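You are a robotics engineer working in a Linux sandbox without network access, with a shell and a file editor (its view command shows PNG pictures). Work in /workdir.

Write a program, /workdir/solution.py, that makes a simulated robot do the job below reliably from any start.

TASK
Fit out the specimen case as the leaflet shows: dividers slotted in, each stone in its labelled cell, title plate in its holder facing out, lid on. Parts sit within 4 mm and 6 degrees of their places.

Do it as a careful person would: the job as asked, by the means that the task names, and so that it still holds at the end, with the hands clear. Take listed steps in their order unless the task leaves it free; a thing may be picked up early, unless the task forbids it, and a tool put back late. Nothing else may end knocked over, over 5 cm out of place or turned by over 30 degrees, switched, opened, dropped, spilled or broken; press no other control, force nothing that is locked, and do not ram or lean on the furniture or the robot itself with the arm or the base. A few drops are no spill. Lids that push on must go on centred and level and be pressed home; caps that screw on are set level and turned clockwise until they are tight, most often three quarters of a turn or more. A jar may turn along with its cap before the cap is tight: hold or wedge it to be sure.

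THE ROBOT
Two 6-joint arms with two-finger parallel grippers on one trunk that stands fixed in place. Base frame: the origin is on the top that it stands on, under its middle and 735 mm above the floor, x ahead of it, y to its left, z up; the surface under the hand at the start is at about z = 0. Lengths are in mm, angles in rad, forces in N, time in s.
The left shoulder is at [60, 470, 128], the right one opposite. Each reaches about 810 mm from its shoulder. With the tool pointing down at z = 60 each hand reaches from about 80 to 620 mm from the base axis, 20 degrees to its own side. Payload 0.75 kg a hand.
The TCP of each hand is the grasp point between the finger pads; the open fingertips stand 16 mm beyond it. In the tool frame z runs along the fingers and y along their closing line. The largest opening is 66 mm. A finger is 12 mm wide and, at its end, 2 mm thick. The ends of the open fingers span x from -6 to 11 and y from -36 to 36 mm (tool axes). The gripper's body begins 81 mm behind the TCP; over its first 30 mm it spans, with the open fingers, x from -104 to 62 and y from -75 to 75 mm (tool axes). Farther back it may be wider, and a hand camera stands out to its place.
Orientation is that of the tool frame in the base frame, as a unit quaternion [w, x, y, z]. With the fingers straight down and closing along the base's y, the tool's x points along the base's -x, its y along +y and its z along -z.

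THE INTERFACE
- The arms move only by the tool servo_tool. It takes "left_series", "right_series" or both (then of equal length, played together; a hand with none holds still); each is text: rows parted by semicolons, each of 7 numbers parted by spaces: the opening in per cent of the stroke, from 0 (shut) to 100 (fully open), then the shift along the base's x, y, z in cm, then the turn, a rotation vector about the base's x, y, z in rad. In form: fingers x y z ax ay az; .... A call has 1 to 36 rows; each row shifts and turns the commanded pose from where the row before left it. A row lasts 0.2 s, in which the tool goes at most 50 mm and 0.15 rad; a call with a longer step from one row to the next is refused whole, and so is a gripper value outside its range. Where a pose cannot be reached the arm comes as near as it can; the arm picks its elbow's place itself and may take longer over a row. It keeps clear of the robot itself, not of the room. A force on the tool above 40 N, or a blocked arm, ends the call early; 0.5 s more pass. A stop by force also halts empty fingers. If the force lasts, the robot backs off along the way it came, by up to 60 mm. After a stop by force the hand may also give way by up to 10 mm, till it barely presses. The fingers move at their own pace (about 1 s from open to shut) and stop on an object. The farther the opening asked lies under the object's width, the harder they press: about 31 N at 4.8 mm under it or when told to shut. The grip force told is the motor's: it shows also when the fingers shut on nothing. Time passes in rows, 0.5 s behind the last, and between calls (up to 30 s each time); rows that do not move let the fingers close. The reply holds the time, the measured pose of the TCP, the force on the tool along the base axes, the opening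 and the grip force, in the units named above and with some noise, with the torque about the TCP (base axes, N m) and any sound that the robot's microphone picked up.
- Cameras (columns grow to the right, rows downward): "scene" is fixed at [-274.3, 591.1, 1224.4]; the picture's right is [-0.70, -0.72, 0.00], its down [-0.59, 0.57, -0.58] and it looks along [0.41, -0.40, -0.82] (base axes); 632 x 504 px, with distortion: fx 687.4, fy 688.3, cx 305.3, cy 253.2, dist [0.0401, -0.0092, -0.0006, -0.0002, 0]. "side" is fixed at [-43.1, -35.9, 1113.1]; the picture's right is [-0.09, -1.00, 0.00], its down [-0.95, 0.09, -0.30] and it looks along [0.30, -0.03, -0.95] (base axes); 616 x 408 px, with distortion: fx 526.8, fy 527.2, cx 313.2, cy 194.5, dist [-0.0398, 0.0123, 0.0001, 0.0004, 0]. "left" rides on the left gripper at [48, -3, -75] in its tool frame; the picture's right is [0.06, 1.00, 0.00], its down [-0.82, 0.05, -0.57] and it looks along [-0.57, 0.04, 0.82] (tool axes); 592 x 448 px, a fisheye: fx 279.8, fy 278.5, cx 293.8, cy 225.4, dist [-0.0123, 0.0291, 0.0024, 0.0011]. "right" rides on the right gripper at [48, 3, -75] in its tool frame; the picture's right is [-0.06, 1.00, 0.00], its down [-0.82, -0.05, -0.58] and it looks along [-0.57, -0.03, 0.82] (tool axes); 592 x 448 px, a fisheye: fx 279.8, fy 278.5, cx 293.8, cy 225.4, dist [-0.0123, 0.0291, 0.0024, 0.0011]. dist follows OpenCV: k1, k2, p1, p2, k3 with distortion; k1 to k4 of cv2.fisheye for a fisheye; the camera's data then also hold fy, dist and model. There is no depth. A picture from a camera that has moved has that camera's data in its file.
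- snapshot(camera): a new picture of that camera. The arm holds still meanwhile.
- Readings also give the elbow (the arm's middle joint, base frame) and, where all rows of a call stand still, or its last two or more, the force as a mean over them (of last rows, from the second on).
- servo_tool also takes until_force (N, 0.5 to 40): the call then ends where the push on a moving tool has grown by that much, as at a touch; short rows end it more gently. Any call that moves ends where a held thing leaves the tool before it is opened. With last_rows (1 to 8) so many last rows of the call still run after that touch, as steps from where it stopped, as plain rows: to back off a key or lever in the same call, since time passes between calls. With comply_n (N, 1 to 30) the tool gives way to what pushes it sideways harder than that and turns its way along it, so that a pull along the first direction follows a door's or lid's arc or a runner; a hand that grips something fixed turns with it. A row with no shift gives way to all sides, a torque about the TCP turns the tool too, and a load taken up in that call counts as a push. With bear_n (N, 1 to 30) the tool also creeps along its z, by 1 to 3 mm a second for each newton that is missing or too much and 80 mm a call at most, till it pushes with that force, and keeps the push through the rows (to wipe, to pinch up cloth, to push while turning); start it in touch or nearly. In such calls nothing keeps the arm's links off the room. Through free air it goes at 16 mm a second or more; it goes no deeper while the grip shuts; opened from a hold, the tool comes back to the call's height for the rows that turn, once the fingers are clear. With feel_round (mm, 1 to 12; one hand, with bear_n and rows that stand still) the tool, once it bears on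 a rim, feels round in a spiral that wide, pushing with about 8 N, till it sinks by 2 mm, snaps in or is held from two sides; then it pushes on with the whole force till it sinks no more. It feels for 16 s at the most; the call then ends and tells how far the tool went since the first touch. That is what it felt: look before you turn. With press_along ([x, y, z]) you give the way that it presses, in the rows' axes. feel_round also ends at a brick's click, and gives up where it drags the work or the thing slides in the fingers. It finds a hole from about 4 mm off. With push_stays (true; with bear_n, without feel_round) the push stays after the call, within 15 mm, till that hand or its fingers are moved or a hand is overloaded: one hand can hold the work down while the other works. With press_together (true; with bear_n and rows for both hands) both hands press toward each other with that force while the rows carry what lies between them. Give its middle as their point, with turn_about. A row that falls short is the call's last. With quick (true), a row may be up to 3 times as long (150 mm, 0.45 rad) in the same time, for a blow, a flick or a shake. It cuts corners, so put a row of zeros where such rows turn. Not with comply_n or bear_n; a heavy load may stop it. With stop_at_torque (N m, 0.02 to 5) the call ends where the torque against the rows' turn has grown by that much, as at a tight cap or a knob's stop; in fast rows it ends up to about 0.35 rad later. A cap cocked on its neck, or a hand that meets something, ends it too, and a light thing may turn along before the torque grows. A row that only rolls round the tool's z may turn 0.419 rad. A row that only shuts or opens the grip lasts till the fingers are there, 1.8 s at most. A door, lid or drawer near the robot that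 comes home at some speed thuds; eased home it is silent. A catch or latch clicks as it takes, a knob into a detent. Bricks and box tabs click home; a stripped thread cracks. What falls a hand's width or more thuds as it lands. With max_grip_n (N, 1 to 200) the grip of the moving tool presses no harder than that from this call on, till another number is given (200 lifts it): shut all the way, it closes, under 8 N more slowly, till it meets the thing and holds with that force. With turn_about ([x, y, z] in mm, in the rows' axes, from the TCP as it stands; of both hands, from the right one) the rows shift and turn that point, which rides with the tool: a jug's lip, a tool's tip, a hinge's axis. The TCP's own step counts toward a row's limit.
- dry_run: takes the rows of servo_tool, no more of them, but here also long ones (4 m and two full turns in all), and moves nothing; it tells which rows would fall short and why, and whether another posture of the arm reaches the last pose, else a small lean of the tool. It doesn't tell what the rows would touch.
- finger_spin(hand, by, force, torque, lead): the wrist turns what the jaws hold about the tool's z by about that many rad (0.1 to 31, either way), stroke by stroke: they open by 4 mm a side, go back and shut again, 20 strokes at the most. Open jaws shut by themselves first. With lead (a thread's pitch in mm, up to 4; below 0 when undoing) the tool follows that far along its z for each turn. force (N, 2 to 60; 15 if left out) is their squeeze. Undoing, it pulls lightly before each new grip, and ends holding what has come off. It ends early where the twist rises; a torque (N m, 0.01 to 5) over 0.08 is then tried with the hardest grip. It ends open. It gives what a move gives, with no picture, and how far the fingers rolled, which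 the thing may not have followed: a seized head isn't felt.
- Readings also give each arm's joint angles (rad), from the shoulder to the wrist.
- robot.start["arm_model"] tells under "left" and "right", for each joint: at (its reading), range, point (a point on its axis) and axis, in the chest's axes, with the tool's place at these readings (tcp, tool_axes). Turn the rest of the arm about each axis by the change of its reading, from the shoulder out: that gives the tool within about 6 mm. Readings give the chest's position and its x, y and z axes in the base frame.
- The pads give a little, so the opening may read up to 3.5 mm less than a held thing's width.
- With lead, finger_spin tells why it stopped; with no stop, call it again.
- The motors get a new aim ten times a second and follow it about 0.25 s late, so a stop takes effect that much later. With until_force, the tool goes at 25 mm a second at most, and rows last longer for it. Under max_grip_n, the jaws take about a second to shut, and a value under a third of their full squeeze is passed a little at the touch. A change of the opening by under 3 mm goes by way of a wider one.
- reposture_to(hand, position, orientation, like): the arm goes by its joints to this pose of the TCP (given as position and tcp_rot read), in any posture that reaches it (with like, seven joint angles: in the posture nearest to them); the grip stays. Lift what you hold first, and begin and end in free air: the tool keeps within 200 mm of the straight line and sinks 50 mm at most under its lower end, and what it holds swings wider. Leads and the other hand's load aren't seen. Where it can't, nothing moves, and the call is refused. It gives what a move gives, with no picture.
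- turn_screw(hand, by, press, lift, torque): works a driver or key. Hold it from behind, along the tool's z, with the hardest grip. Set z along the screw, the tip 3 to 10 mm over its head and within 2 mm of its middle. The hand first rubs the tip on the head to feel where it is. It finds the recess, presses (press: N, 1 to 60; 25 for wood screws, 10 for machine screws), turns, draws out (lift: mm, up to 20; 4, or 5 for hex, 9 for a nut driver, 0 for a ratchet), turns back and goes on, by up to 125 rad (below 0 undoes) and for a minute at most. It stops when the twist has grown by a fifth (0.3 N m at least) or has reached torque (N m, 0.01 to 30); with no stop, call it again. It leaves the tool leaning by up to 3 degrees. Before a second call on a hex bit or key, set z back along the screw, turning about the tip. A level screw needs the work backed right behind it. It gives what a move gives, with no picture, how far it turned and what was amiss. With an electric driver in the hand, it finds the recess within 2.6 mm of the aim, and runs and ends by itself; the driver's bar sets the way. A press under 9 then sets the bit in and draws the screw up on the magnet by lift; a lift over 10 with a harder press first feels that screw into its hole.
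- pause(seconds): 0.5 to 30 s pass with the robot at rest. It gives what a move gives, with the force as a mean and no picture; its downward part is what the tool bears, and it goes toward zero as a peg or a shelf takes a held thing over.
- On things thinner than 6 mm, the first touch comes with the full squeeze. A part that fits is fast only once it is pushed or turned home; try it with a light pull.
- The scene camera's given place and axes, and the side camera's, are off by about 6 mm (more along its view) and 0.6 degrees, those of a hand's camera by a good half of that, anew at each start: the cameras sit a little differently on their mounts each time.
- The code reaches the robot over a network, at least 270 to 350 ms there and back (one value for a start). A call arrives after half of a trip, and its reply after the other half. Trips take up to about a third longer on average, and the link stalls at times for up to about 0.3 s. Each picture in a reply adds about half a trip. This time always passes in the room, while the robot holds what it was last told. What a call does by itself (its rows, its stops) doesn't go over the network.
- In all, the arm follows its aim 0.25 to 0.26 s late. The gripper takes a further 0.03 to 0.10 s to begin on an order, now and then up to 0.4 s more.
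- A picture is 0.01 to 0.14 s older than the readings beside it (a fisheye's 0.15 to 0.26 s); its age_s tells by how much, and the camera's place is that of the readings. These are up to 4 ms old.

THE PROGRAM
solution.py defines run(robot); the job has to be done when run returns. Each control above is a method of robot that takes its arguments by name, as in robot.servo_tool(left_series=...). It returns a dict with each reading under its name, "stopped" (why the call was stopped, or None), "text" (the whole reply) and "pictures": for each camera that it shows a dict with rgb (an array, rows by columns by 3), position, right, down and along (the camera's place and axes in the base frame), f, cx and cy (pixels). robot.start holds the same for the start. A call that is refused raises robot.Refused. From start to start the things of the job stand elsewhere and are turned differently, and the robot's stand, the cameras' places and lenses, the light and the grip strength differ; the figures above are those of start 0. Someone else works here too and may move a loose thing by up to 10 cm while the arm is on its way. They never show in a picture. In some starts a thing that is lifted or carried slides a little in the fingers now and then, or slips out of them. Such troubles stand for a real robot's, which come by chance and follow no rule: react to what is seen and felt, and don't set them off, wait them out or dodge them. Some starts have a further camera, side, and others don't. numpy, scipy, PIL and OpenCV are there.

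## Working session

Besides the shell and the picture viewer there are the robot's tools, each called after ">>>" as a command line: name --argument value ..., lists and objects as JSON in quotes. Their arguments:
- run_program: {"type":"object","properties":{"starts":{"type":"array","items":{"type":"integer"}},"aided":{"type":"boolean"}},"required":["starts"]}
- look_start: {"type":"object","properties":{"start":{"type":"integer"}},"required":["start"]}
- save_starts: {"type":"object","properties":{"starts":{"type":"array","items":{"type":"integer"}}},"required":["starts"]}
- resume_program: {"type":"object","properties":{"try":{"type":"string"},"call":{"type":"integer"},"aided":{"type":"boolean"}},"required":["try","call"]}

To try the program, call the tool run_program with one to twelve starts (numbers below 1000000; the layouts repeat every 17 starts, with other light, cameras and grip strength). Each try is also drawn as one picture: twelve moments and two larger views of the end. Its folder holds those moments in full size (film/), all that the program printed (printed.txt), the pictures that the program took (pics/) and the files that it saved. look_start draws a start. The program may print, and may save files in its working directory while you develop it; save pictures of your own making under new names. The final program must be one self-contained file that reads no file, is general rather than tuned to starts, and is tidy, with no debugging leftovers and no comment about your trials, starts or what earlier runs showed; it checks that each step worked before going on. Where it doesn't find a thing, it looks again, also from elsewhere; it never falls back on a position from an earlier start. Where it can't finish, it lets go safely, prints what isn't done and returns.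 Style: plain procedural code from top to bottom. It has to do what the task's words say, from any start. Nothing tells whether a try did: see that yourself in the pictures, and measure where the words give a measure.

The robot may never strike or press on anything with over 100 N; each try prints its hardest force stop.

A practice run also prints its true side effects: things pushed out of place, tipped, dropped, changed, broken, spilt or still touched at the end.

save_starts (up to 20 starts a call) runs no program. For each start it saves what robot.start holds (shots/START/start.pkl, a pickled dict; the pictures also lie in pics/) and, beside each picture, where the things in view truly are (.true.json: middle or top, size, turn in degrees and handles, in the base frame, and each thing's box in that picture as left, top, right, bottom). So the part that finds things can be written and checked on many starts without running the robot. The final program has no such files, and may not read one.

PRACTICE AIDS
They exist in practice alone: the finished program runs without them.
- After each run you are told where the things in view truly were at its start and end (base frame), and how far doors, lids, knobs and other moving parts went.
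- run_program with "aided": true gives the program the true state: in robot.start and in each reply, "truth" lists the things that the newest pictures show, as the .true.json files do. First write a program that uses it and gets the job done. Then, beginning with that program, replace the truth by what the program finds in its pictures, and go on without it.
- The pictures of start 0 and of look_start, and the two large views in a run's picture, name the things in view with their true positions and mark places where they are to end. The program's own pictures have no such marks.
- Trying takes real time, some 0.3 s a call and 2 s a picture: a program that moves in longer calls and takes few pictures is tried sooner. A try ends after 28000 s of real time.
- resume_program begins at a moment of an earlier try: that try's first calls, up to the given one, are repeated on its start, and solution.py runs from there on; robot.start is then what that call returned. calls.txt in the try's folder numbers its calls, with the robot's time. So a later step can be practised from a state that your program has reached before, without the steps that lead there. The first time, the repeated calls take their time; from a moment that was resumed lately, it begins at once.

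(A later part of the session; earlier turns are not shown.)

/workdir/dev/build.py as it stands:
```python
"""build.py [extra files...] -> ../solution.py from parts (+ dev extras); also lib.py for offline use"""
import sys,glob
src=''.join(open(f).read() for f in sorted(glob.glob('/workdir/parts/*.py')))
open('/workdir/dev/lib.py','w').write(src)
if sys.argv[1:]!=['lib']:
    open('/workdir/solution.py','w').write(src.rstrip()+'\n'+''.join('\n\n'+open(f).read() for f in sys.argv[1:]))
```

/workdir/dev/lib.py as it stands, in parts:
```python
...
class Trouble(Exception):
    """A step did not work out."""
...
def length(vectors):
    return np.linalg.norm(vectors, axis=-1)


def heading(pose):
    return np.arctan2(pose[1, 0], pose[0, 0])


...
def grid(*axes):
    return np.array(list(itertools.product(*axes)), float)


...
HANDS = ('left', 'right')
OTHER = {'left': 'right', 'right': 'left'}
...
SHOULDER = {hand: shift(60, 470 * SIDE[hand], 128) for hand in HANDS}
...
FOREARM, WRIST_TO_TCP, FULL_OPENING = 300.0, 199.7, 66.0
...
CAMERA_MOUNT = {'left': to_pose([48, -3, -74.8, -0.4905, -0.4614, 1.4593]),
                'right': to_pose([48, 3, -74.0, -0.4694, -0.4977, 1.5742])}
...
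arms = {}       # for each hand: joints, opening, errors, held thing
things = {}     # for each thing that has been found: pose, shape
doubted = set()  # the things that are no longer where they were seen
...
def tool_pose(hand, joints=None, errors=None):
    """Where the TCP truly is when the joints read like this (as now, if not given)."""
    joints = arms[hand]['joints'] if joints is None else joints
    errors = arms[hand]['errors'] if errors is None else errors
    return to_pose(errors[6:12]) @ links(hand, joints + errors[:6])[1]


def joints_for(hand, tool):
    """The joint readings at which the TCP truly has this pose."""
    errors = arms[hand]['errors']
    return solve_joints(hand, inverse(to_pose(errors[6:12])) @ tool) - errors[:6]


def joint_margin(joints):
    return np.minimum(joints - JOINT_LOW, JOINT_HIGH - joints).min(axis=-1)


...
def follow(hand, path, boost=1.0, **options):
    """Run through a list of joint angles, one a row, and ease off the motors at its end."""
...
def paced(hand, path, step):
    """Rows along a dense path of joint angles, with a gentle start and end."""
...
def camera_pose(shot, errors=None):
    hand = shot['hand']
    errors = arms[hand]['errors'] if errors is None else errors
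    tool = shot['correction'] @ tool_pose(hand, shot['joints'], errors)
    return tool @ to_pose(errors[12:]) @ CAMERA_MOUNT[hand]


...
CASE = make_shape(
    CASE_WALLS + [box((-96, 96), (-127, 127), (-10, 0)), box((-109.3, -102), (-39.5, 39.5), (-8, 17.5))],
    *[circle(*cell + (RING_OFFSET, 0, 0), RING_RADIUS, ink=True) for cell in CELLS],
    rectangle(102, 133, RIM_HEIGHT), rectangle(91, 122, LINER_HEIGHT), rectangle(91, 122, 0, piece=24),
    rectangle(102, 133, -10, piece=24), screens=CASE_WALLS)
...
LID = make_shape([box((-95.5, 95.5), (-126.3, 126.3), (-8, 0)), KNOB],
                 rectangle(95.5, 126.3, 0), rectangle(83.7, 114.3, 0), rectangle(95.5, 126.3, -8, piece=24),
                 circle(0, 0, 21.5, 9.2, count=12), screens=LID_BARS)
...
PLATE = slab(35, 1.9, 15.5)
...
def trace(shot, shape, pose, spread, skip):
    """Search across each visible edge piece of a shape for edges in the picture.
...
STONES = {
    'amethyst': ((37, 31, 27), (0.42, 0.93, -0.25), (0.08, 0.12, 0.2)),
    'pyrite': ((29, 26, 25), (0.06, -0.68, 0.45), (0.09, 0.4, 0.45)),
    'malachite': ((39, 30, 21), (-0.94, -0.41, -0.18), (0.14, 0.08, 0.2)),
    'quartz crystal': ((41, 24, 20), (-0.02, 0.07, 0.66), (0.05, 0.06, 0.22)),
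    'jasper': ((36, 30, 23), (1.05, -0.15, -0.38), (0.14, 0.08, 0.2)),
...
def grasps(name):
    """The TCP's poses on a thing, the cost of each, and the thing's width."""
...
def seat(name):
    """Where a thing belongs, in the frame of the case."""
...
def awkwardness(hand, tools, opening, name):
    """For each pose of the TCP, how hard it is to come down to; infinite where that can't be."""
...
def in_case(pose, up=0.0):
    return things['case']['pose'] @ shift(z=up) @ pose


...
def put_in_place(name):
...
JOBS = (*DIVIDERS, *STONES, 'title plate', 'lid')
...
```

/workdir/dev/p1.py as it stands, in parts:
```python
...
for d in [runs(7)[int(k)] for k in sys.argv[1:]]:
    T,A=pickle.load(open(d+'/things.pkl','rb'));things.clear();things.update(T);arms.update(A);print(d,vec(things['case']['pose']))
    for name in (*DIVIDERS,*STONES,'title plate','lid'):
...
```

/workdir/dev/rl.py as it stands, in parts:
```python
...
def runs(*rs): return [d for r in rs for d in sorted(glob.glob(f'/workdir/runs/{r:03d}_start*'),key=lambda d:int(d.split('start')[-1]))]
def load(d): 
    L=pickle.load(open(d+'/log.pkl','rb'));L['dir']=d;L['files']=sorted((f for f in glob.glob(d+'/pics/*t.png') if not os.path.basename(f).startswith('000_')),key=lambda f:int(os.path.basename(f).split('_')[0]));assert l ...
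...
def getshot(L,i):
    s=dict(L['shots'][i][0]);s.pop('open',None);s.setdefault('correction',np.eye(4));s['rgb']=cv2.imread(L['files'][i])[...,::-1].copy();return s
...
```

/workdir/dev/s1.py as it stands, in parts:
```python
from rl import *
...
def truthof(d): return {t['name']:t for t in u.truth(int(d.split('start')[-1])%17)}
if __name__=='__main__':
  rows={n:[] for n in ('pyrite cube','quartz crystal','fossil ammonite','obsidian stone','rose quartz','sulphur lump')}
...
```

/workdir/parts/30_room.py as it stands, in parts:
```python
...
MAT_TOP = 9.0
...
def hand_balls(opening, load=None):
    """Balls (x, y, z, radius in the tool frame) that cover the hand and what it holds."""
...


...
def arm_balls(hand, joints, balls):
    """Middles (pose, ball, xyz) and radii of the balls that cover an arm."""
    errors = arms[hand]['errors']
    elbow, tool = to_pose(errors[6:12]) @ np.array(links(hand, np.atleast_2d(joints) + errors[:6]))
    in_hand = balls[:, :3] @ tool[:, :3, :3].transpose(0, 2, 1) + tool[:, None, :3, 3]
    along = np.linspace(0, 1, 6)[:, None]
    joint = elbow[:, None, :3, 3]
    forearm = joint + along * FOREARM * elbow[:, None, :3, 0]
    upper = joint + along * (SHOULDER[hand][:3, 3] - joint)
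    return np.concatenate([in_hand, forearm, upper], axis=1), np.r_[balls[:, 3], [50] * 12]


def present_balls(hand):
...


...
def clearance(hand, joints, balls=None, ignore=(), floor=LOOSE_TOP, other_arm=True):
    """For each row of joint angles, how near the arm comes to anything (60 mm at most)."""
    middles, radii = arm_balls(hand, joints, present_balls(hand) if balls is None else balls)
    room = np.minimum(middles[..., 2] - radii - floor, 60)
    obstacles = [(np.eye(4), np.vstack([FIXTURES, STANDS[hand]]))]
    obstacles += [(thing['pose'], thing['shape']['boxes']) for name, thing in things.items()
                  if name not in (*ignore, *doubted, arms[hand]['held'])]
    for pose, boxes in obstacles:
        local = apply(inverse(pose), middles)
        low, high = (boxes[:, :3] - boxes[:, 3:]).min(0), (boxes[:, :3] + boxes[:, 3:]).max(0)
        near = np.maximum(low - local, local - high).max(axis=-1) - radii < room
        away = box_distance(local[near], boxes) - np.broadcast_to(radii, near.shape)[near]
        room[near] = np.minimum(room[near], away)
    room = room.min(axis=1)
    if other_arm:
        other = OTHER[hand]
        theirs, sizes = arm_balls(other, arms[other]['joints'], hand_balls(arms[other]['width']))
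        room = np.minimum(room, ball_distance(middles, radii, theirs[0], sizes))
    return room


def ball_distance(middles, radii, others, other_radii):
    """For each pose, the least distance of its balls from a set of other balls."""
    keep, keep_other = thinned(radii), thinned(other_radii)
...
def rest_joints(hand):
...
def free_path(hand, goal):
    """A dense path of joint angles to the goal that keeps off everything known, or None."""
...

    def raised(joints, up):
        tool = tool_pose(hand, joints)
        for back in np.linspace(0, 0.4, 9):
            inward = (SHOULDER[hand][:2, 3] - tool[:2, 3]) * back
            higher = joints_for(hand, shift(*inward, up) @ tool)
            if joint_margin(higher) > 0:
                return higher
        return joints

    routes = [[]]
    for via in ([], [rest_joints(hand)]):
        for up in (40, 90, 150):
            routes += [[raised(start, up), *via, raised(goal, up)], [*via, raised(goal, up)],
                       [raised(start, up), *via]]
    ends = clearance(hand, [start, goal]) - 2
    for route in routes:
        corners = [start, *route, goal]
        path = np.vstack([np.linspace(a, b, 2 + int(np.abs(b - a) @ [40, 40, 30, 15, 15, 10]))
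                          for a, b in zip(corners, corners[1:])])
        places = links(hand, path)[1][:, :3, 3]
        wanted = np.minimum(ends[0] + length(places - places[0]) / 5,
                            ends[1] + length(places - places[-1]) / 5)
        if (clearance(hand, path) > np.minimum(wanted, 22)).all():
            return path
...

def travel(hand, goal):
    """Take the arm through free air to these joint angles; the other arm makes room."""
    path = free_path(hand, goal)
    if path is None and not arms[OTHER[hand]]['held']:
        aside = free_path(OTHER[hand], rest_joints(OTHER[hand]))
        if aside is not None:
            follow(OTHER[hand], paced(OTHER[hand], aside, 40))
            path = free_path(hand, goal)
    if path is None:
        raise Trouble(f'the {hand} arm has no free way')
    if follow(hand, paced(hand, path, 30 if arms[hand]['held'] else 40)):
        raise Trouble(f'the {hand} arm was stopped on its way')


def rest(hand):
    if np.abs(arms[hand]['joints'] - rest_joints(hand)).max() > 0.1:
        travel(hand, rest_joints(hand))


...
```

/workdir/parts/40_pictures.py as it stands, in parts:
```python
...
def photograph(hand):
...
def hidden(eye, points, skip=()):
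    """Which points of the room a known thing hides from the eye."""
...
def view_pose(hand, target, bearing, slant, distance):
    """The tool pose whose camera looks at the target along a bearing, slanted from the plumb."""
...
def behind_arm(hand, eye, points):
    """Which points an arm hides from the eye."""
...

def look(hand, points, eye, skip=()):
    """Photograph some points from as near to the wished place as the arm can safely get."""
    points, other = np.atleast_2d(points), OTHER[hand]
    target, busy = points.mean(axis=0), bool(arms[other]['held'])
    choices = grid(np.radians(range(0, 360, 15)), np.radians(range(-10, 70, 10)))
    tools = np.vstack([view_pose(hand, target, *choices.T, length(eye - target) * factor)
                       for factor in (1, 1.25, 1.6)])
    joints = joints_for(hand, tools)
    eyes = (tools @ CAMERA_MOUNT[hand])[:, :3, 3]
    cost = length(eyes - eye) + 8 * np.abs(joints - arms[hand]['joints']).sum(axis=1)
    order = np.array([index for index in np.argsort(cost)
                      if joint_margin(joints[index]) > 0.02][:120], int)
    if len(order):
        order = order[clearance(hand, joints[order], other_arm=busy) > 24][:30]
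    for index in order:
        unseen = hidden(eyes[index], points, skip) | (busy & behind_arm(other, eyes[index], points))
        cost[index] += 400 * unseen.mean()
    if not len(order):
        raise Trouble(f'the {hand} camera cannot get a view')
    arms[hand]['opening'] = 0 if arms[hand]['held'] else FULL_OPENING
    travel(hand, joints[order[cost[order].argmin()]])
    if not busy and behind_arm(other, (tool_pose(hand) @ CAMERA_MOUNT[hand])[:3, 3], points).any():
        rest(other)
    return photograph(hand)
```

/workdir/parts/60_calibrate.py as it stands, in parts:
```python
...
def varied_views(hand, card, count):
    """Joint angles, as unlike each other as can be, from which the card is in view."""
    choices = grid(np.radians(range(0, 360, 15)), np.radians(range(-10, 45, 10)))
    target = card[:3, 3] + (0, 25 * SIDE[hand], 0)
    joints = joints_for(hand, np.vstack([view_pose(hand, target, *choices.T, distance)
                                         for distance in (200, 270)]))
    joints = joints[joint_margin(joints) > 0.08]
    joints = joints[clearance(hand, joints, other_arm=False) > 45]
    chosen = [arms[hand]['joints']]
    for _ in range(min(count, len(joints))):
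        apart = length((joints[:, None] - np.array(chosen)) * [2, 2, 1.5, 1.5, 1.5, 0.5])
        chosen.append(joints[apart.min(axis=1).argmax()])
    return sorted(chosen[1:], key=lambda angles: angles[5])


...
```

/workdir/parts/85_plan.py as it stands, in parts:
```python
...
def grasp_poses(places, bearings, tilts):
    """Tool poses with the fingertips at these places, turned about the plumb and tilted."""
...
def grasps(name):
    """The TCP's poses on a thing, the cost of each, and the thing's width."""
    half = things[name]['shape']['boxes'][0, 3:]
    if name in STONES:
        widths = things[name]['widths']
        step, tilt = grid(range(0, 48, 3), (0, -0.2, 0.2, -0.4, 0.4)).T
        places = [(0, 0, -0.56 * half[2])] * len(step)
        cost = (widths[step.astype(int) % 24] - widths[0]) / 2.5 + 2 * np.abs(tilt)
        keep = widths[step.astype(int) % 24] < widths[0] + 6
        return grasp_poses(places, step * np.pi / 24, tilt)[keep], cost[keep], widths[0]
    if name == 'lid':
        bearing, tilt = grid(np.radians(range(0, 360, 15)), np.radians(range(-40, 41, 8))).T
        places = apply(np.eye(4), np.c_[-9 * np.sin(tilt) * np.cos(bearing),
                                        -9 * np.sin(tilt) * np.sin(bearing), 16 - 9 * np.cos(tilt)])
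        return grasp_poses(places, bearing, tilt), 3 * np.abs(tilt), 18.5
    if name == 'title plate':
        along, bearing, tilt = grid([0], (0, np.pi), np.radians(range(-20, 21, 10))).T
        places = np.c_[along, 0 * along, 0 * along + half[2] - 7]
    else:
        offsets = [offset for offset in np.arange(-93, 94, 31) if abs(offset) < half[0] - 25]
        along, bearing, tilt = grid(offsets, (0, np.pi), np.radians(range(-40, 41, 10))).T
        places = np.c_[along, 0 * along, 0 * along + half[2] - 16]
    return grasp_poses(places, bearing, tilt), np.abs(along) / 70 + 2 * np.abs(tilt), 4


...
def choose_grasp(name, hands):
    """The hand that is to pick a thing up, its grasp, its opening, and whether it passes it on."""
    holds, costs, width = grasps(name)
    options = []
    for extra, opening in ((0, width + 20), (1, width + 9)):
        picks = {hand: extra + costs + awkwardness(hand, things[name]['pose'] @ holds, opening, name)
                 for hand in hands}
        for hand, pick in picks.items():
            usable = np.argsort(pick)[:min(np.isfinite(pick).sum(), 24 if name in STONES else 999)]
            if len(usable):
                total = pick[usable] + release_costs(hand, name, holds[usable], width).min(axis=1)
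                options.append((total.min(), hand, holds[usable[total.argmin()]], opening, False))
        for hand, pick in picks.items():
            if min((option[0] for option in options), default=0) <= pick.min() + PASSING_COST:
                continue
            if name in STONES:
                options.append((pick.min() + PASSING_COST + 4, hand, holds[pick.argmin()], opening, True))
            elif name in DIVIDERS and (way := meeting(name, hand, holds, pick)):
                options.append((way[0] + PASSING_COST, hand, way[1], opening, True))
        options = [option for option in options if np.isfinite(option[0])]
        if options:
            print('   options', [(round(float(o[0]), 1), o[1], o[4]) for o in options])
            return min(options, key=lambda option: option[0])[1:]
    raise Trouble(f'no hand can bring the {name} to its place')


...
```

>>> run_program --starts '[9,10,3]'

```text
start 9: the program ran to its end; ended at 114 s after 43 calls; force stops 0; side effects: none; picture: runs/009_start9/film.png
truly, at the start (base frame, mm): specimen case middle [397.0, 50.0, 35.0], turned -90.0 degrees; short divider middle [520.0, -250.0, 22.0], turned -90.0 degrees; short divider middle [480.0, -250.0, 22.0], turned -90.0 degrees; short divider middle [440.0, -250.0, 22.0], turned -90.0 degrees; long divider middle [250.0, 345.0, 22.0], turned -90.0 degrees; long divider middle [305.0, 345.0, 22.0], turned -90.0 degrees; amethyst cluster middle [206.0, -29.0, 18.0], turned -178.0 degrees; pyrite cube middle [341.0, -118.0, 22.0], turned -36.0 degrees; malachite pebble middle [211.0, -287.0, 17.0], turned -22.0 degrees; quartz crystal middle [285.0, -205.0, 19.0], turned -136.0 degrees; jasper pebble middle [394.0, -451.0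, 12.0], turned 157.0 degrees; fossil ammonite middle [171.0, -365.0, 8.0], turned 159.0 degrees; sodalite stone middle [161.0, 23.0, 13.0], turned -43.0 degrees; sulphur lump middle [172.0, 132.0, 13.0], turned 34.0 degrees; obsidian stone middle [94.0, -147.0, 11.0], turned -166.0 degrees; rose quartz middle [640.0, -267.0, 13.0], turned 137.0 degrees
truly, at the end (base frame, mm): specimen case middle [397.0, 50.0, 35.0], turned -90.0 degrees; short divider middle [520.0, -250.0, 22.0], turned -90.0 degrees; short divider middle [480.0, -250.0, 22.0], turned -90.0 degrees; short divider middle [440.0, -250.0, 22.0], turned -90.0 degrees; long divider middle [250.0, 345.0, 22.0], turned -90.0 degrees; long divider middle [305.0, 345.0, 22.0], turned -90.0 degrees; amethyst cluster middle [206.0, -29.0, 18.0], turned -178.0 degrees; pyrite cube middle [341.0, -118.0, 22.0], turned -36.0 degrees; malachite pebble middle [211.0, -287.0, 17.0], turned -22.0 degrees; quartz crystal middle [285.0, -205.0, 19.0], turned -136.0 degrees; jasper pebble middle [394.0, -451.0, 12.0], turned 157.0 degrees; fossil ammonite middle [171.0, -365.0, 8.0], turned 159.0 degrees; sodalite stone middle [161.0, 23.0, 13.0], turned -43.0 degrees; sulphur lump middle [172.0, 132.0, 13.0], turned 34.0 degrees; obsidian stone middle [94.0, -147.0, 11.0], turned -166.0 degrees; rose quartz middle [640.0, -267.0, 13.0], turned 137.0 degrees
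calibration [0, 0] 0.0
Traceback (most recent call last):
  File "solution.py", line 1769, in run
    try: _run(_Proxy(robot))
         ~~~~^^^^^^^^^^^^^^^
  File "solution.py", line 1732, in run
    explore(); mark('explored')
    ~~~~~~~^^
  File "solution.py", line 1272, in explore
    card = calibrate(shots, card_shots)
  File "solution.py", line 881, in calibrate
    raise Trouble('the rings on the card of the case were not seen well enough')
<run_path>.Trouble: the rings on the card of the case were not seen well enough

== [43] end  (cpu 3)

start 10: the program ran to its end; ended at 113 s after 43 calls; force stops 0; side effects: none; picture: runs/009_start10/film.png
truly, at the start (base frame, mm): specimen case middle [397.0, 50.0, 35.0], turned -90.0 degrees; short divider middle [520.0, -250.0, 22.0], turned -90.0 degrees; short divider middle [480.0, -250.0, 22.0], turned -90.0 degrees; short divider middle [440.0, -250.0, 22.0], turned -90.0 degrees; long divider middle [250.0, 345.0, 22.0], turned -90.0 degrees; long divider middle [305.0, 345.0, 22.0], turned -90.0 degrees; amethyst cluster middle [119.0, -278.0, 14.0], turned -149.0 degrees; pyrite cube middle [184.0, -339.0, 13.0], turned 156.0 degrees; malachite pebble middle [189.0, 63.0, 11.0], turned -145.0 degrees; quartz crystal middle [144.0, -100.0, 10.0], turned 161.0 degrees; jasper pebble middle [258.0, -450.0, 12.0], turned 49.0 degrees; fossil ammonite middle [151.0, -38.0, 8.0], turned 72.0 degrees; sodalite stone middle [378.0, -210.0, 22.0], turned -168.0 degrees; sulphur lump middle [367.0, -141.0, 22.0], turned -101.0 degrees; obsidian stone middle [249.0, -231.0, 20.0], turned 173.0 degrees; rose quartz middle [353.0, -468.0, 13.0], turned -109.0 degrees
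truly, at the end (base frame, mm): specimen case middle [397.0, 50.0, 35.0], turned -90.0 degrees; short divider middle [520.0, -250.0, 22.0], turned -90.0 degrees; short divider middle [480.0, -250.0, 22.0], turned -90.0 degrees; short divider middle [440.0, -250.0, 22.0], turned -90.0 degrees; long divider middle [250.0, 345.0, 22.0], turned -90.0 degrees; long divider middle [305.0, 345.0, 22.0], turned -90.0 degrees; amethyst cluster middle [119.0, -278.0, 14.0], turned -149.0 degrees; pyrite cube middle [184.0, -339.0, 13.0], turned 156.0 degrees; malachite pebble middle [189.0, 63.0, 11.0], turned -145.0 degrees; quartz crystal middle [144.0, -100.0, 10.0], turned 161.0 degrees; jasper pebble middle [258.0, -450.0, 12.0], turned 49.0 degrees; fossil ammonite middle [151.0, -38.0, 8.0], turned 72.0 degrees; sodalite stone middle [378.0, -210.0, 22.0], turned -168.0 degrees; sulphur lump middle [367.0, -141.0, 22.0], turned -101.0 degrees; obsidian stone middle [249.0, -231.0, 20.0], turned 173.0 degrees; rose quartz middle [353.0, -468.0, 13.0], turned -109.0 degrees
calibration [0, 0] 0.0
Traceback (most recent call last):
  File "solution.py", line 1769, in run
    try: _run(_Proxy(robot))
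         ~~~~^^^^^^^^^^^^^^^
  File "solution.py", line 1732, in run
    explore(); mark('explored')
    ~~~~~~~^^
  File "solution.py", line 1272, in explore
    card = calibrate(shots, card_shots)
  File "solution.py", line 881, in calibrate
    raise Trouble('the rings on the card of the case were not seen well enough')
<run_path>.Trouble: the rings on the card of the case were not seen well enough

== [43] end  (cpu 3)

start 3: the program ran to its end; ended at 112 s after 43 calls; force stops 0; side effects: none; picture: runs/009_start3/film.png
truly, at the start (base frame, mm): specimen case middle [402.0, -115.0, 35.0], turned -4.0 degrees; short divider middle [520.0, -350.0, 22.0], turned -90.0 degrees; short divider middle [480.0, -350.0, 22.0], turned -90.0 degrees; short divider middle [440.0, -350.0, 22.0], turned -90.0 degrees; long divider middle [250.0, 245.0, 22.0], turned -90.0 degrees; long divider middle [305.0, 245.0, 22.0], turned -90.0 degrees; amethyst cluster middle [179.0, -185.0, 14.0], turned -31.0 degrees; pyrite cube middle [207.0, -448.0, 17.0], turned -119.0 degrees; malachite pebble middle [150.0, -114.0, 11.0], turned -108.0 degrees; quartz crystal middle [164.0, 49.0, 10.0], turned -40.0 degrees; jasper pebble middle [389.0, -412.0, 21.0], turned -149.0 degrees; fossil ammonite middle [214.0, -380.0, 15.0], turned -111.0 degrees; sodalite stone middle [159.0, -334.0, 13.0], turned -92.0 degrees; sulphur lump middle [579.0, -376.0, 13.0], turned -62.0 degrees; obsidian stone middle [366.0, -539.0, 11.0], turned 165.0 degrees; rose quartz middle [392.0, -266.0, 22.0], turned 72.0 degrees
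truly, at the end (base frame, mm): specimen case middle [402.0, -115.0, 35.0], turned -4.0 degrees; short divider middle [520.0, -350.0, 22.0], turned -90.0 degrees; short divider middle [480.0, -350.0, 22.0], turned -90.0 degrees; short divider middle [440.0, -350.0, 22.0], turned -90.0 degrees; long divider middle [250.0, 245.0, 22.0], turned -90.0 degrees; long divider middle [305.0, 245.0, 22.0], turned -90.0 degrees; amethyst cluster middle [179.0, -185.0, 14.0], turned -31.0 degrees; pyrite cube middle [207.0, -448.0, 17.0], turned -119.0 degrees; malachite pebble middle [150.0, -114.0, 11.0], turned -108.0 degrees; quartz crystal middle [164.0, 49.0, 10.0], turned -40.0 degrees; jasper pebble middle [389.0, -412.0, 21.0], turned -149.0 degrees; fossil ammonite middle [214.0, -380.0, 15.0], turned -111.0 degrees; sodalite stone middle [159.0, -334.0, 13.0], turned -92.0 degrees; sulphur lump middle [579.0, -376.0, 13.0], turned -62.0 degrees; obsidian stone middle [366.0, -539.0, 11.0], turned 165.0 degrees; rose quartz middle [392.0, -266.0, 22.0], turned 72.0 degrees
calibration [0, 0] 0.0
Traceback (most recent call last):
  File "solution.py", line 1769, in run
    try: _run(_Proxy(robot))
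         ~~~~^^^^^^^^^^^^^^^
  File "solution.py", line 1732, in run
    explore(); mark('explored')
    ~~~~~~~^^
  File "solution.py", line 1272, in explore
    card = calibrate(shots, card_shots)
  File "solution.py", line 881, in calibrate
    raise Trouble('the rings on the card of the case were not seen well enough')
<run_path>.Trouble: the rings on the card of the case were not seen well enough

== [43] end  (cpu 3)
```

```bash
cd /workdir; python - <<'E'
p='parts/30_room.py'
s=open(p).read()
s=s.replace("upper = joint + along * (SHOULDER[hand][:3, 3] - joint)","upper = joint + 0.8 * along * (SHOULDER[hand][:3, 3] - joint)")
open(p,'w').write(s)
p='parts/60_calibrate.py'
s=open(p).read()
s=s.replace("clearance(hand, joints, other_arm=False) > 45","clearance(hand, joints, floor=MAT_TOP + 30, other_arm=False) > 45")
open(p,'w').write(s)
E
cd dev; python build.py lib; cat > mock.py <<'E'
"""ideal arms, perfect perception: exercises planning and travel"""
from s1 import *
import sys,io,contextlib,traceback
N=dict(calls=0,rows=0,pics=0);LOOKS=[]
def m_follow(hand,path,boost=1,**o):
    a=arms[hand];a['joints']=a['aimed']=np.array(path[-1]);N['calls']+=1+len(path)//33;N['rows']+=len(path)+3
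    if not a['held']: a['width']=a['opening']
    if a['held']: things[a['held']]['pose']=tool_pose(hand)@a['in_hand']
def m_open(hand,o):
    a=arms[hand];a['opening']=min(o,66);N['calls']+=1;a['width']=a['opening'] if o else CUR[0]
def m_photo(hand):
    N['pics']+=1;s=dict(BASE[hand]);s['joints']=arms[hand]['joints'];s['arms']={n:(a['joints'],a['width']) for n,a in arms.items()};return s
def m_fit(shape,pose,shots,spread,skip=(),tries=0):
    t=trace(shots[0],shape,pose,np.full(6,1e-4),skip);n=0 if t is None else len(t['points'])
    LOOKS.append(('%s:%d'%([k for k,v in (('C',CASE),('L',LID),('P',PLATE),('D',shape)) if v is shape or len(v['edges'])==len(shape['edges'])][0],n)));return pose,.8
def m_outline(shot,m):
    o=dict(closed=1.5,middle=m,eye=camera_pose(shot)[:3,3],near=.9,widths=np.hypot(STONES[CUR[1]][0][0]*np.cos(np.arange(24)*np.pi/24-heading(things[CUR[1]]['pose'])),STONES[CUR[1]][0][1]*np.sin(np.arange(24)*np.pi/24-heading(things[CUR[1]]['pose']))),tone=np.array(STONES[CUR[1]][1]));return o
CUR=[0,None]
lib.follow,lib.set_opening,lib.photograph,lib.fit,lib.stone_outline=m_follow,m_open,m_photo,m_fit,m_outline
L=load(runs(7)[0]);BASE={h:getshot(L,i) for h,i in (('left',0),('right',8))}
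def play(T,A,jobs=JOBS,verbose=False):
    things.clear();things.update(T);arms.update(A);doubted.clear()
    for h in HANDS: arms[h]['aimed']=arms[h]['joints']
    for k in N: N[k]=0
    t=time.time()
    for name in jobs:
        if name not in things: continue
        CUR[:]=grasps(name)[2]-1,name;o=io.StringIO();LOOKS.clear();c=N['calls']
        with contextlib.redirect_stdout(o): ok=put_in_place(name)
        bad=[l for l in o.getvalue().splitlines() if not l.startswith(' ')]
        if verbose or bad or not ok or any(int(l[2:])<14 for l in LOOKS): print('  %-21s'%name,ok,N['calls']-c,*LOOKS,*dict.fromkeys(bad))
        if not ok:
            for a in arms.values(): a['held']=None
            things[name]['seat']=seat(name);things[name]['pose']=in_case(seat(name))
    print('  ',N,round(time.time()-t))
if __name__=='__main__':
  for d in [runs(7)[int(k)] for k in sys.argv[1:]]:
    T,A=pickle.load(open(d+'/things.pkl','rb'));print(d);arms.update(A);things.clear();things.update(T);print([len(varied_views(h,T['case']['pose'],8)) for h in HANDS]);play(T,A,verbose=len(sys.argv)<3)
E
python mock.py 1
```

```text
/workdir/runs/007_start1
[8, 8]
  first long divider    True 12 D:72 C:102 D:50 C:216 D:78 C:181 D:73 C:181 D:61 C:199 C:199 D:76
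  second long divider   False 11 D:68 C:89 D:47 C:89 D:47 C:89 D:47 C:89 D:47 C:89 D:47 C:89 D:47 second long divider: the right arm has no free way
  first short divider   True 19 D:39 D:51 C:103 D:47 C:130 D:59 C:119 D:54 C:121 D:42 C:135 C:135 D:50
  second short divider  True 11 D:37 C:74 D:24 C:139 D:53 C:125 D:46 C:128 D:30 C:141 C:141 D:50
  third short divider   True 11 D:61 C:97 D:27 C:119 D:62 C:105 D:58 C:104 D:42 C:126 C:126 D:50
  amethyst              True 17 C:91 C:105
  pyrite                True 17 C:137 C:146
  malachite             True 10 C:115 C:129
  quartz crystal        True 11 C:92 C:91
  jasper                True 17 C:115 C:133
  ammonite              True 10 C:70 C:65
  sodalite              True 9 C:118 C:109
  sulphur               True 10 C:110 C:115
  obsidian              True 17 C:108 C:118
  rose quartz           True 10 C:33 C:40
  sea urchin            True 10 C:114 C:114
  carnelian             True 10 C:85 C:98
  title plate           False 11 P:27 C:55 P:18 C:55 P:18 C:55 P:18 C:55 P:18 C:55 P:18 C:55 P:18 title plate: the right camera cannot get a view
  lid                   True 9 L:66 C:57 L:34 C:68 L:66
   {'calls': 232, 'rows': 2353, 'pics': 82} 27
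```

```bash
cd /workdir; python - <<'E'
p='parts/40_pictures.py'
s=open(p).read()
a=s.index('def look(')
s=s[:a]+'''def look(hand, points, eye, skip=()):
    """Photograph some points from as near to the wished place as the arm can safely get."""
    points, other = np.atleast_2d(points), OTHER[hand]
    target, busy = points.mean(axis=0), bool(arms[other]['held'])
    arms[hand]['opening'] = 0 if arms[hand]['held'] else FULL_OPENING
    choices = grid(np.radians(range(0, 360, 15)), np.radians(range(-10, 70, 10)))
    tools = np.vstack([view_pose(hand, target, *choices.T, length(eye - target) * factor)
                       for factor in (1, 1.25, 1.6, 2)])
    joints = joints_for(hand, tools)
    reachable = joint_margin(joints) > 0.02
    joints, eyes = joints[reachable], (tools @ CAMERA_MOUNT[hand])[reachable, :3, 3]
    cost = length(eyes - eye) + 8 * np.abs(joints - arms[hand]['joints']).sum(axis=1)
    views = []
    for index in np.argsort(cost):
        if len(views) < 25 and clearance(hand, joints[index], other_arm=busy)[0] > 24:
            unseen = hidden(eyes[index], points, skip) | (busy & behind_arm(other, eyes[index], points))
            views.append((cost[index] + 400 * unseen.mean(), index))
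    for _, index in sorted(views)[:6]:
        if not busy and behind_arm(other, eyes[index], points).any():
            rest(other)
        if not busy or free_path(hand, joints[index]) is not None:
            travel(hand, joints[index])
            return photograph(hand)
    raise Trouble(f'the {hand} camera cannot get a view')


'''
open(p,'w').write(s)
p='parts/30_room.py'
s=open(p).read()
s=s.replace('''    def raised(joints, up):
        tool = tool_pose(hand, joints)
        for back in np.linspace(0, 0.4, 9):''','''    def raised(joints, up, least=0.0):
        tool = tool_pose(hand, joints)
        for back in np.linspace(least, 0.4, 9):''')
s=s.replace('''                       [raised(start, up), *via]]
''','''                       [raised(start, up), *via],
                       [raised(start, up - 30, 0.25), *via, raised(goal, up - 30, 0.25)]]
''')
open(p,'w').write(s)
E
cd dev; python build.py lib; python mock.py 0 1 2 3 4 5 6 7 8 | cut -c1-220
```

```text
/workdir/runs/007_start0
[8, 8]
  carnelian             False 1 carnelian: no hand can bring the carnelian to its place
   {'calls': 185, 'rows': 2036, 'pics': 72} 18
/workdir/runs/007_start1
[8, 8]
   {'calls': 229, 'rows': 2362, 'pics': 81} 25
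/workdir/runs/007_start2
[8, 8]
   {'calls': 217, 'rows': 2338, 'pics': 80} 23
/workdir/runs/007_start3
[8, 8]
  second long divider   False 4 D:11 second long divider: the right arm has no free way
  first short divider   False 10 D:58 C:137 D:28 C:137 D:28 C:137 D:28 C:137 D:28 C:137 D:28 C:137 D:28 first short divider: the left camera cannot get a view
  title plate           True 11 P:28 C:55 P:20 C:79 P:24 C:76 P:7 C:79 P:0
   {'calls': 179, 'rows': 1799, 'pics': 72} 95
/workdir/runs/007_start4
[8, 8]
   {'calls': 239, 'rows': 2550, 'pics': 82} 27
/workdir/runs/007_start5
[8, 8]
   {'calls': 220, 'rows': 2331, 'pics': 80} 30
/workdir/runs/007_start6
[8, 8]
  first short divider   False 10 D:53 C:67 D:35 C:67 D:35 C:67 D:35 C:67 D:35 C:67 D:35 C:67 D:35 first short divider: the left camera cannot get a view
  title plate           True 11 P:27 C:41 P:19 C:80 P:25 C:77 P:7 C:80 C:80 P:0
   {'calls': 204, 'rows': 2083, 'pics': 77} 85
/workdir/runs/007_start7
[8, 8]
   {'calls': 233, 'rows': 2476, 'pics': 82} 29
/workdir/runs/007_start8
[8, 8]
  malachite             False 0 malachite: the right arm has no free way
  quartz crystal        False 0 quartz crystal: no hand can bring the quartz crystal to its place
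  jasper                False 0 jasper: the right arm has no free way
   {'calls': 153, 'rows': 1614, 'pics': 64} 57
```

```bash
cd /workdir/dev; cat > /tmp/a.py <<'E'
import sys; sys.path.insert(0,'/workdir/dev')
from mock import *
_fp=lib.free_path
def who(hand,j):
    "nearest obstacle"
    r={}
    for n in list(things): r[n]=clearance(hand,j,ignore=[k for k in things if k!=n],floor=-100,other_arm=False)[0]
    r['floor']=clearance(hand,j,ignore=things,other_arm=False)[0];r['arm']=clearance(hand,j,ignore=things,floor=-100)[0]
    return {k:round(float(v)) for k,v in sorted(r.items(),key=lambda kv:kv[1])[:2]}
seen=set()
def fp(hand,goal):
    p=_fp(hand,goal)
    k=(hand,tuple(goal.round(2)))
    if p is None and k not in seen and len(seen)<4:
        seen.add(k);s=arms[hand]['joints'];sys.stderr.write(f"{CUR[1]} {hand} {tool_pose(hand)[:3,3].round()} {s} {who(hand,s)} -> {tool_pose(hand,goal)[:3,3].round()} {goal} {who(hand,goal)} other {tool_pose(OTHER[hand])[:3,3].round()}\n")
    return p
lib.free_path=fp
for k,jobs in ((3,JOBS[:3]),(6,JOBS[:3]),(8,JOBS[:10])):
    seen.clear();T,A=pickle.load(open(runs(7)[k]+'/things.pkl','rb'));play(T,A,jobs)
T,A=pickle.load(open(runs(7)[0]+'/things.pkl','rb'));things.clear();things.update(T);arms.update(A)
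h,c,w=grasps('carnelian');tools=things['carnelian']['pose']@h;j=joints_for('right',tools);print(things['carnelian']['pose'][:3,3],np.c_[j,joint_margin(j),awkwardness('right',tools,w+20,'carnelian')][:12])
E
python /tmp/a.py 2>&1 | cut -c1-260
```

```text
second long divider right [307. 175.  99.] [ 1.12  0.91  0.7   0.38  0.95 -0.65] {'arm': -82, 'floor': 24} -> [ 335. -139.   98.] [ 1.16  0.19  1.94 -0.83  0.96  1.65] {'arm': -48, 'case': 13} other [336. -77.  89.]
second long divider left [336. -77.  89.] [-1.28  0.88  0.73  0.54  1.35  1.86] {'arm': -82, 'floor': 24} -> [260. 400. 230.] [-0.35 -0.49  2.03  0.04  1.6  -0.36] {'case': 60, 'mat': 60} other [307. 175.  99.]
first short divider left [336. -77.  89.] [-1.28  0.88  0.73  0.54  1.35  1.86] {'arm': -28, 'first short divider': -1} -> [248. -49. 182.] [-1.46  0.36  1.47  0.88  0.93 -1.33] {'arm': 28, 'case': 28} other [ 345. -106.  100.]
first short divider left [336. -77.  89.] [-1.28  0.88  0.73  0.54  1.35  1.86] {'arm': -28, 'first short divider': -1} -> [222. -34. 242.] [-1.47  0.31  1.26  0.6   1.2  -1.06] {'case': 25, 'mat': 25} other [ 345. -106.  100.]
first short divider left [343.  62.  90.] [-0.98  0.53  1.27  0.02  1.3   2.27] {'arm': -53, 'floor': 24} -> [178. 130. 182.] [-1.67 -0.11  2.09  0.94  1.14 -1.76] {'arm': 32, 'case': 60} other [287.  95. 100.]
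first short divider left [343.  62.  90.] [-0.98  0.53  1.27  0.02  1.3   2.27] {'arm': -53, 'floor': 24} -> [207. 147. 200.] [-1.43 -0.28  2.11  0.65  0.92 -1.16] {'arm': 27, 'case': 60} other [287.  95. 100.]
first short divider left [343.  62.  90.] [-0.98  0.53  1.27  0.02  1.3   2.27] {'arm': -53, 'floor': 24} -> [190. 157. 182.] [-1.58 -0.32  2.29  0.96  0.88 -1.54] {'arm': 47, 'case': 60} other [287.  95. 100.]
first short divider left [343.  62.  90.] [-0.98  0.53  1.27  0.02  1.3   2.27] {'arm': -53, 'floor': 24} -> [173. 101. 265.] [-1.53  0.03  1.49  0.51  1.55 -1.49] {'case': 27, 'mat': 27} other [287.  95. 100.]
first long divider left [245. 207.  99.] [-1.04  0.17  1.84  0.12  1.43  0.49] {'floor': 24, 'case': 59} -> [426.  -8.  98.] [-0.83  0.76  0.86 -0.27  1.24 -2.35] {'case': 13, 'arm': 20} other [ 375. -125.  125.]
first short divider right [ 475. -345.  100.] [ 0.46  0.41  1.48 -0.38  1.4   2.14] {'floor': 24, 'pyrite': 46} -> [392.  14. 100.] [ 1.09  0.78  0.84 -0.37  1.35  1.17] {'arm': -73, 'case': 13} other [364. -11.  90.]
malachite right [452. -17.  92.] [ 0.99  0.78  0.87 -0.4   1.25  1.08] {'arm': -57, 'floor': 24} -> [  96. -277.   90.] [ 1.41 -0.43  2.47 -0.06  1.08 -0.13] {'floor': 24, 'malachite': 54} other [455.  46.  91.]
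malachite left [455.  46.  91.] [-0.76  0.77  0.84 -0.18  1.37  0.83] {'arm': -57, 'case': 21} -> [260. 400. 230.] [-0.33 -0.49  2.02 -0.03  1.58 -0.32] {'case': 60, 'mat': 60} other [452. -17.  92.]
  second long divider   False 4 D:11 second long divider: the right arm has no free way
  first short divider   False 10 D:58 C:137 D:28 C:137 D:28 C:137 D:28 C:137 D:28 C:137 D:28 C:137 D:28 first short divider: the left camera cannot get a view
   {'calls': 25, 'rows': 267, 'pics': 14} 91
  first short divider   False 10 D:53 C:67 D:35 C:67 D:35 C:67 D:35 C:67 D:35 C:67 D:35 C:67 D:35 first short divider: the left camera cannot get a view
   {'calls': 33, 'rows': 337, 'pics': 19} 64
  malachite             False 0 malachite: the right arm has no free way
  quartz crystal        False 0 quartz crystal: no hand can bring the quartz crystal to its place
  jasper                False 0 jasper: the right arm has no free way
   {'calls': 78, 'rows': 857, 'pics': 36} 38
[ 214.26 -349.94   10.5 ] [[ 0.65 -0.25  2.61  0.01  0.79  2.21  0.29   inf]
 [ 0.81 -0.14  2.52 -0.17  0.92  2.49  0.38   inf]
 [ 0.45 -0.31  2.69  0.29  0.71  1.8   0.21   inf]
 [ 0.92 -0.01  2.43 -0.27  1.07  2.66  0.26   inf]
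 [ 0.22 -0.3   2.75  0.64  0.72  1.29  0.15   inf]
 [ 0.65 -0.24  2.61  0.01  0.79  1.82  0.29   inf]
 [ 0.85 -0.18  2.56 -0.23  0.87  2.18  0.34   inf]
 [ 0.43 -0.25  2.63  0.3   0.78  1.39  0.27   inf]
 [ 1.01 -0.08  2.51 -0.39  0.99  2.44  0.39   inf]
 [ 0.21 -0.18  2.64  0.55  0.85  0.98  0.26   inf]
 [ 0.65 -0.24  2.6   0.01  0.79  1.42  0.3    inf]
 [ 0.87 -0.23  2.61 -0.27  0.81  1.85  0.29   inf]]
```

```bash
cd /workdir; python - <<'E'
p='parts/30_room.py'
s=open(p).read()
s=s.replace('''    ends = clearance(hand, [start, goal]) - 2
    for route in routes:''','''    ends = clearance(hand, [start, goal]) - 2
    for route in routes if ends[1] > 2 else ():''')
a=s.index('def travel(');b=s.index('def rest(')
s=s[:a]+'''def travel(hand, goal):
    """Take the arm through free air to these joint angles; the other arm makes room."""
    other = OTHER[hand]
    path = free_path(hand, goal)
    crowded = path is None or arm_gap(hand, *arm_balls(hand, goal, present_balls(hand)))[0] < 50
    if crowded and not arms[other]['held']:
        aside = free_path(other, rest_joints(other))
        if aside is not None:
            follow(other, paced(other, aside, 40))
            path = free_path(hand, goal)
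    if path is None:
        raise Trouble(f'the {hand} arm has no free way')
    if follow(hand, paced(hand, path, 30 if arms[hand]['held'] else 40)):
        raise Trouble(f'the {hand} arm was stopped on its way')


'''+s[b:]
s=s.replace('''    room = room.min(axis=1)
    if other_arm:
        other = OTHER[hand]
        theirs, sizes = arm_balls(other, arms[other]['joints'], hand_balls(arms[other]['width']))
        room = np.minimum(room, ball_distance(middles, radii, theirs[0], sizes))
    return room
''','''    room = room.min(axis=1)
    return np.minimum(room, arm_gap(hand, middles, radii)) if other_arm else room


def arm_gap(hand, middles, radii):
    """For each pose, the distance of an arm's balls from the other arm as that stands now."""
    other = OTHER[hand]
    theirs, sizes = arm_balls(other, arms[other]['joints'], hand_balls(arms[other]['width']))
    return ball_distance(middles, radii, theirs[0], sizes)
''')
open(p,'w').write(s)
p='parts/85_plan.py'
s=open(p).read()
a=s.index("        step, tilt = grid(range(0, 48, 3)");b=s.index("    if name == 'lid':\n        bearing")
s=s[:a]+'''        step, tilt, up = grid(range(0, 48, 3), (0, -0.2, 0.2, -0.4, 0.4), (0, 3.5, 7)).T
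        places = np.outer(up - 0.56 * half[2], (0, 0, 1))
        cost = (widths[step.astype(int) % 24] - widths[0]) / 2.5 + 2 * np.abs(tilt) + up ** 2 / 8
        return grasp_poses(places, step * np.pi / 24, tilt), cost, widths[0]
'''+s[b:]
s=s.replace("24 if name in STONES else 999","32 if name in STONES else 999")
open(p,'w').write(s)
E
cd dev; python build.py lib; python mock.py 0 3 6 8 | cut -c1-220
```

```text
/workdir/runs/007_start0
[8, 8]
   {'calls': 193, 'rows': 2072, 'pics': 74} 17
/workdir/runs/007_start3
[8, 8]
  title plate           True 11 P:28 C:55 P:20 C:79 P:24 C:76 P:7 C:79 P:0
   {'calls': 190, 'rows': 1935, 'pics': 76} 26
/workdir/runs/007_start6
[8, 8]
  title plate           True 12 P:27 C:68 P:19 C:92 P:23 C:90 P:10 C:92 C:92 P:0
   {'calls': 206, 'rows': 2182, 'pics': 75} 25
/workdir/runs/007_start8
[8, 8]
   {'calls': 183, 'rows': 1957, 'pics': 73} 25
```

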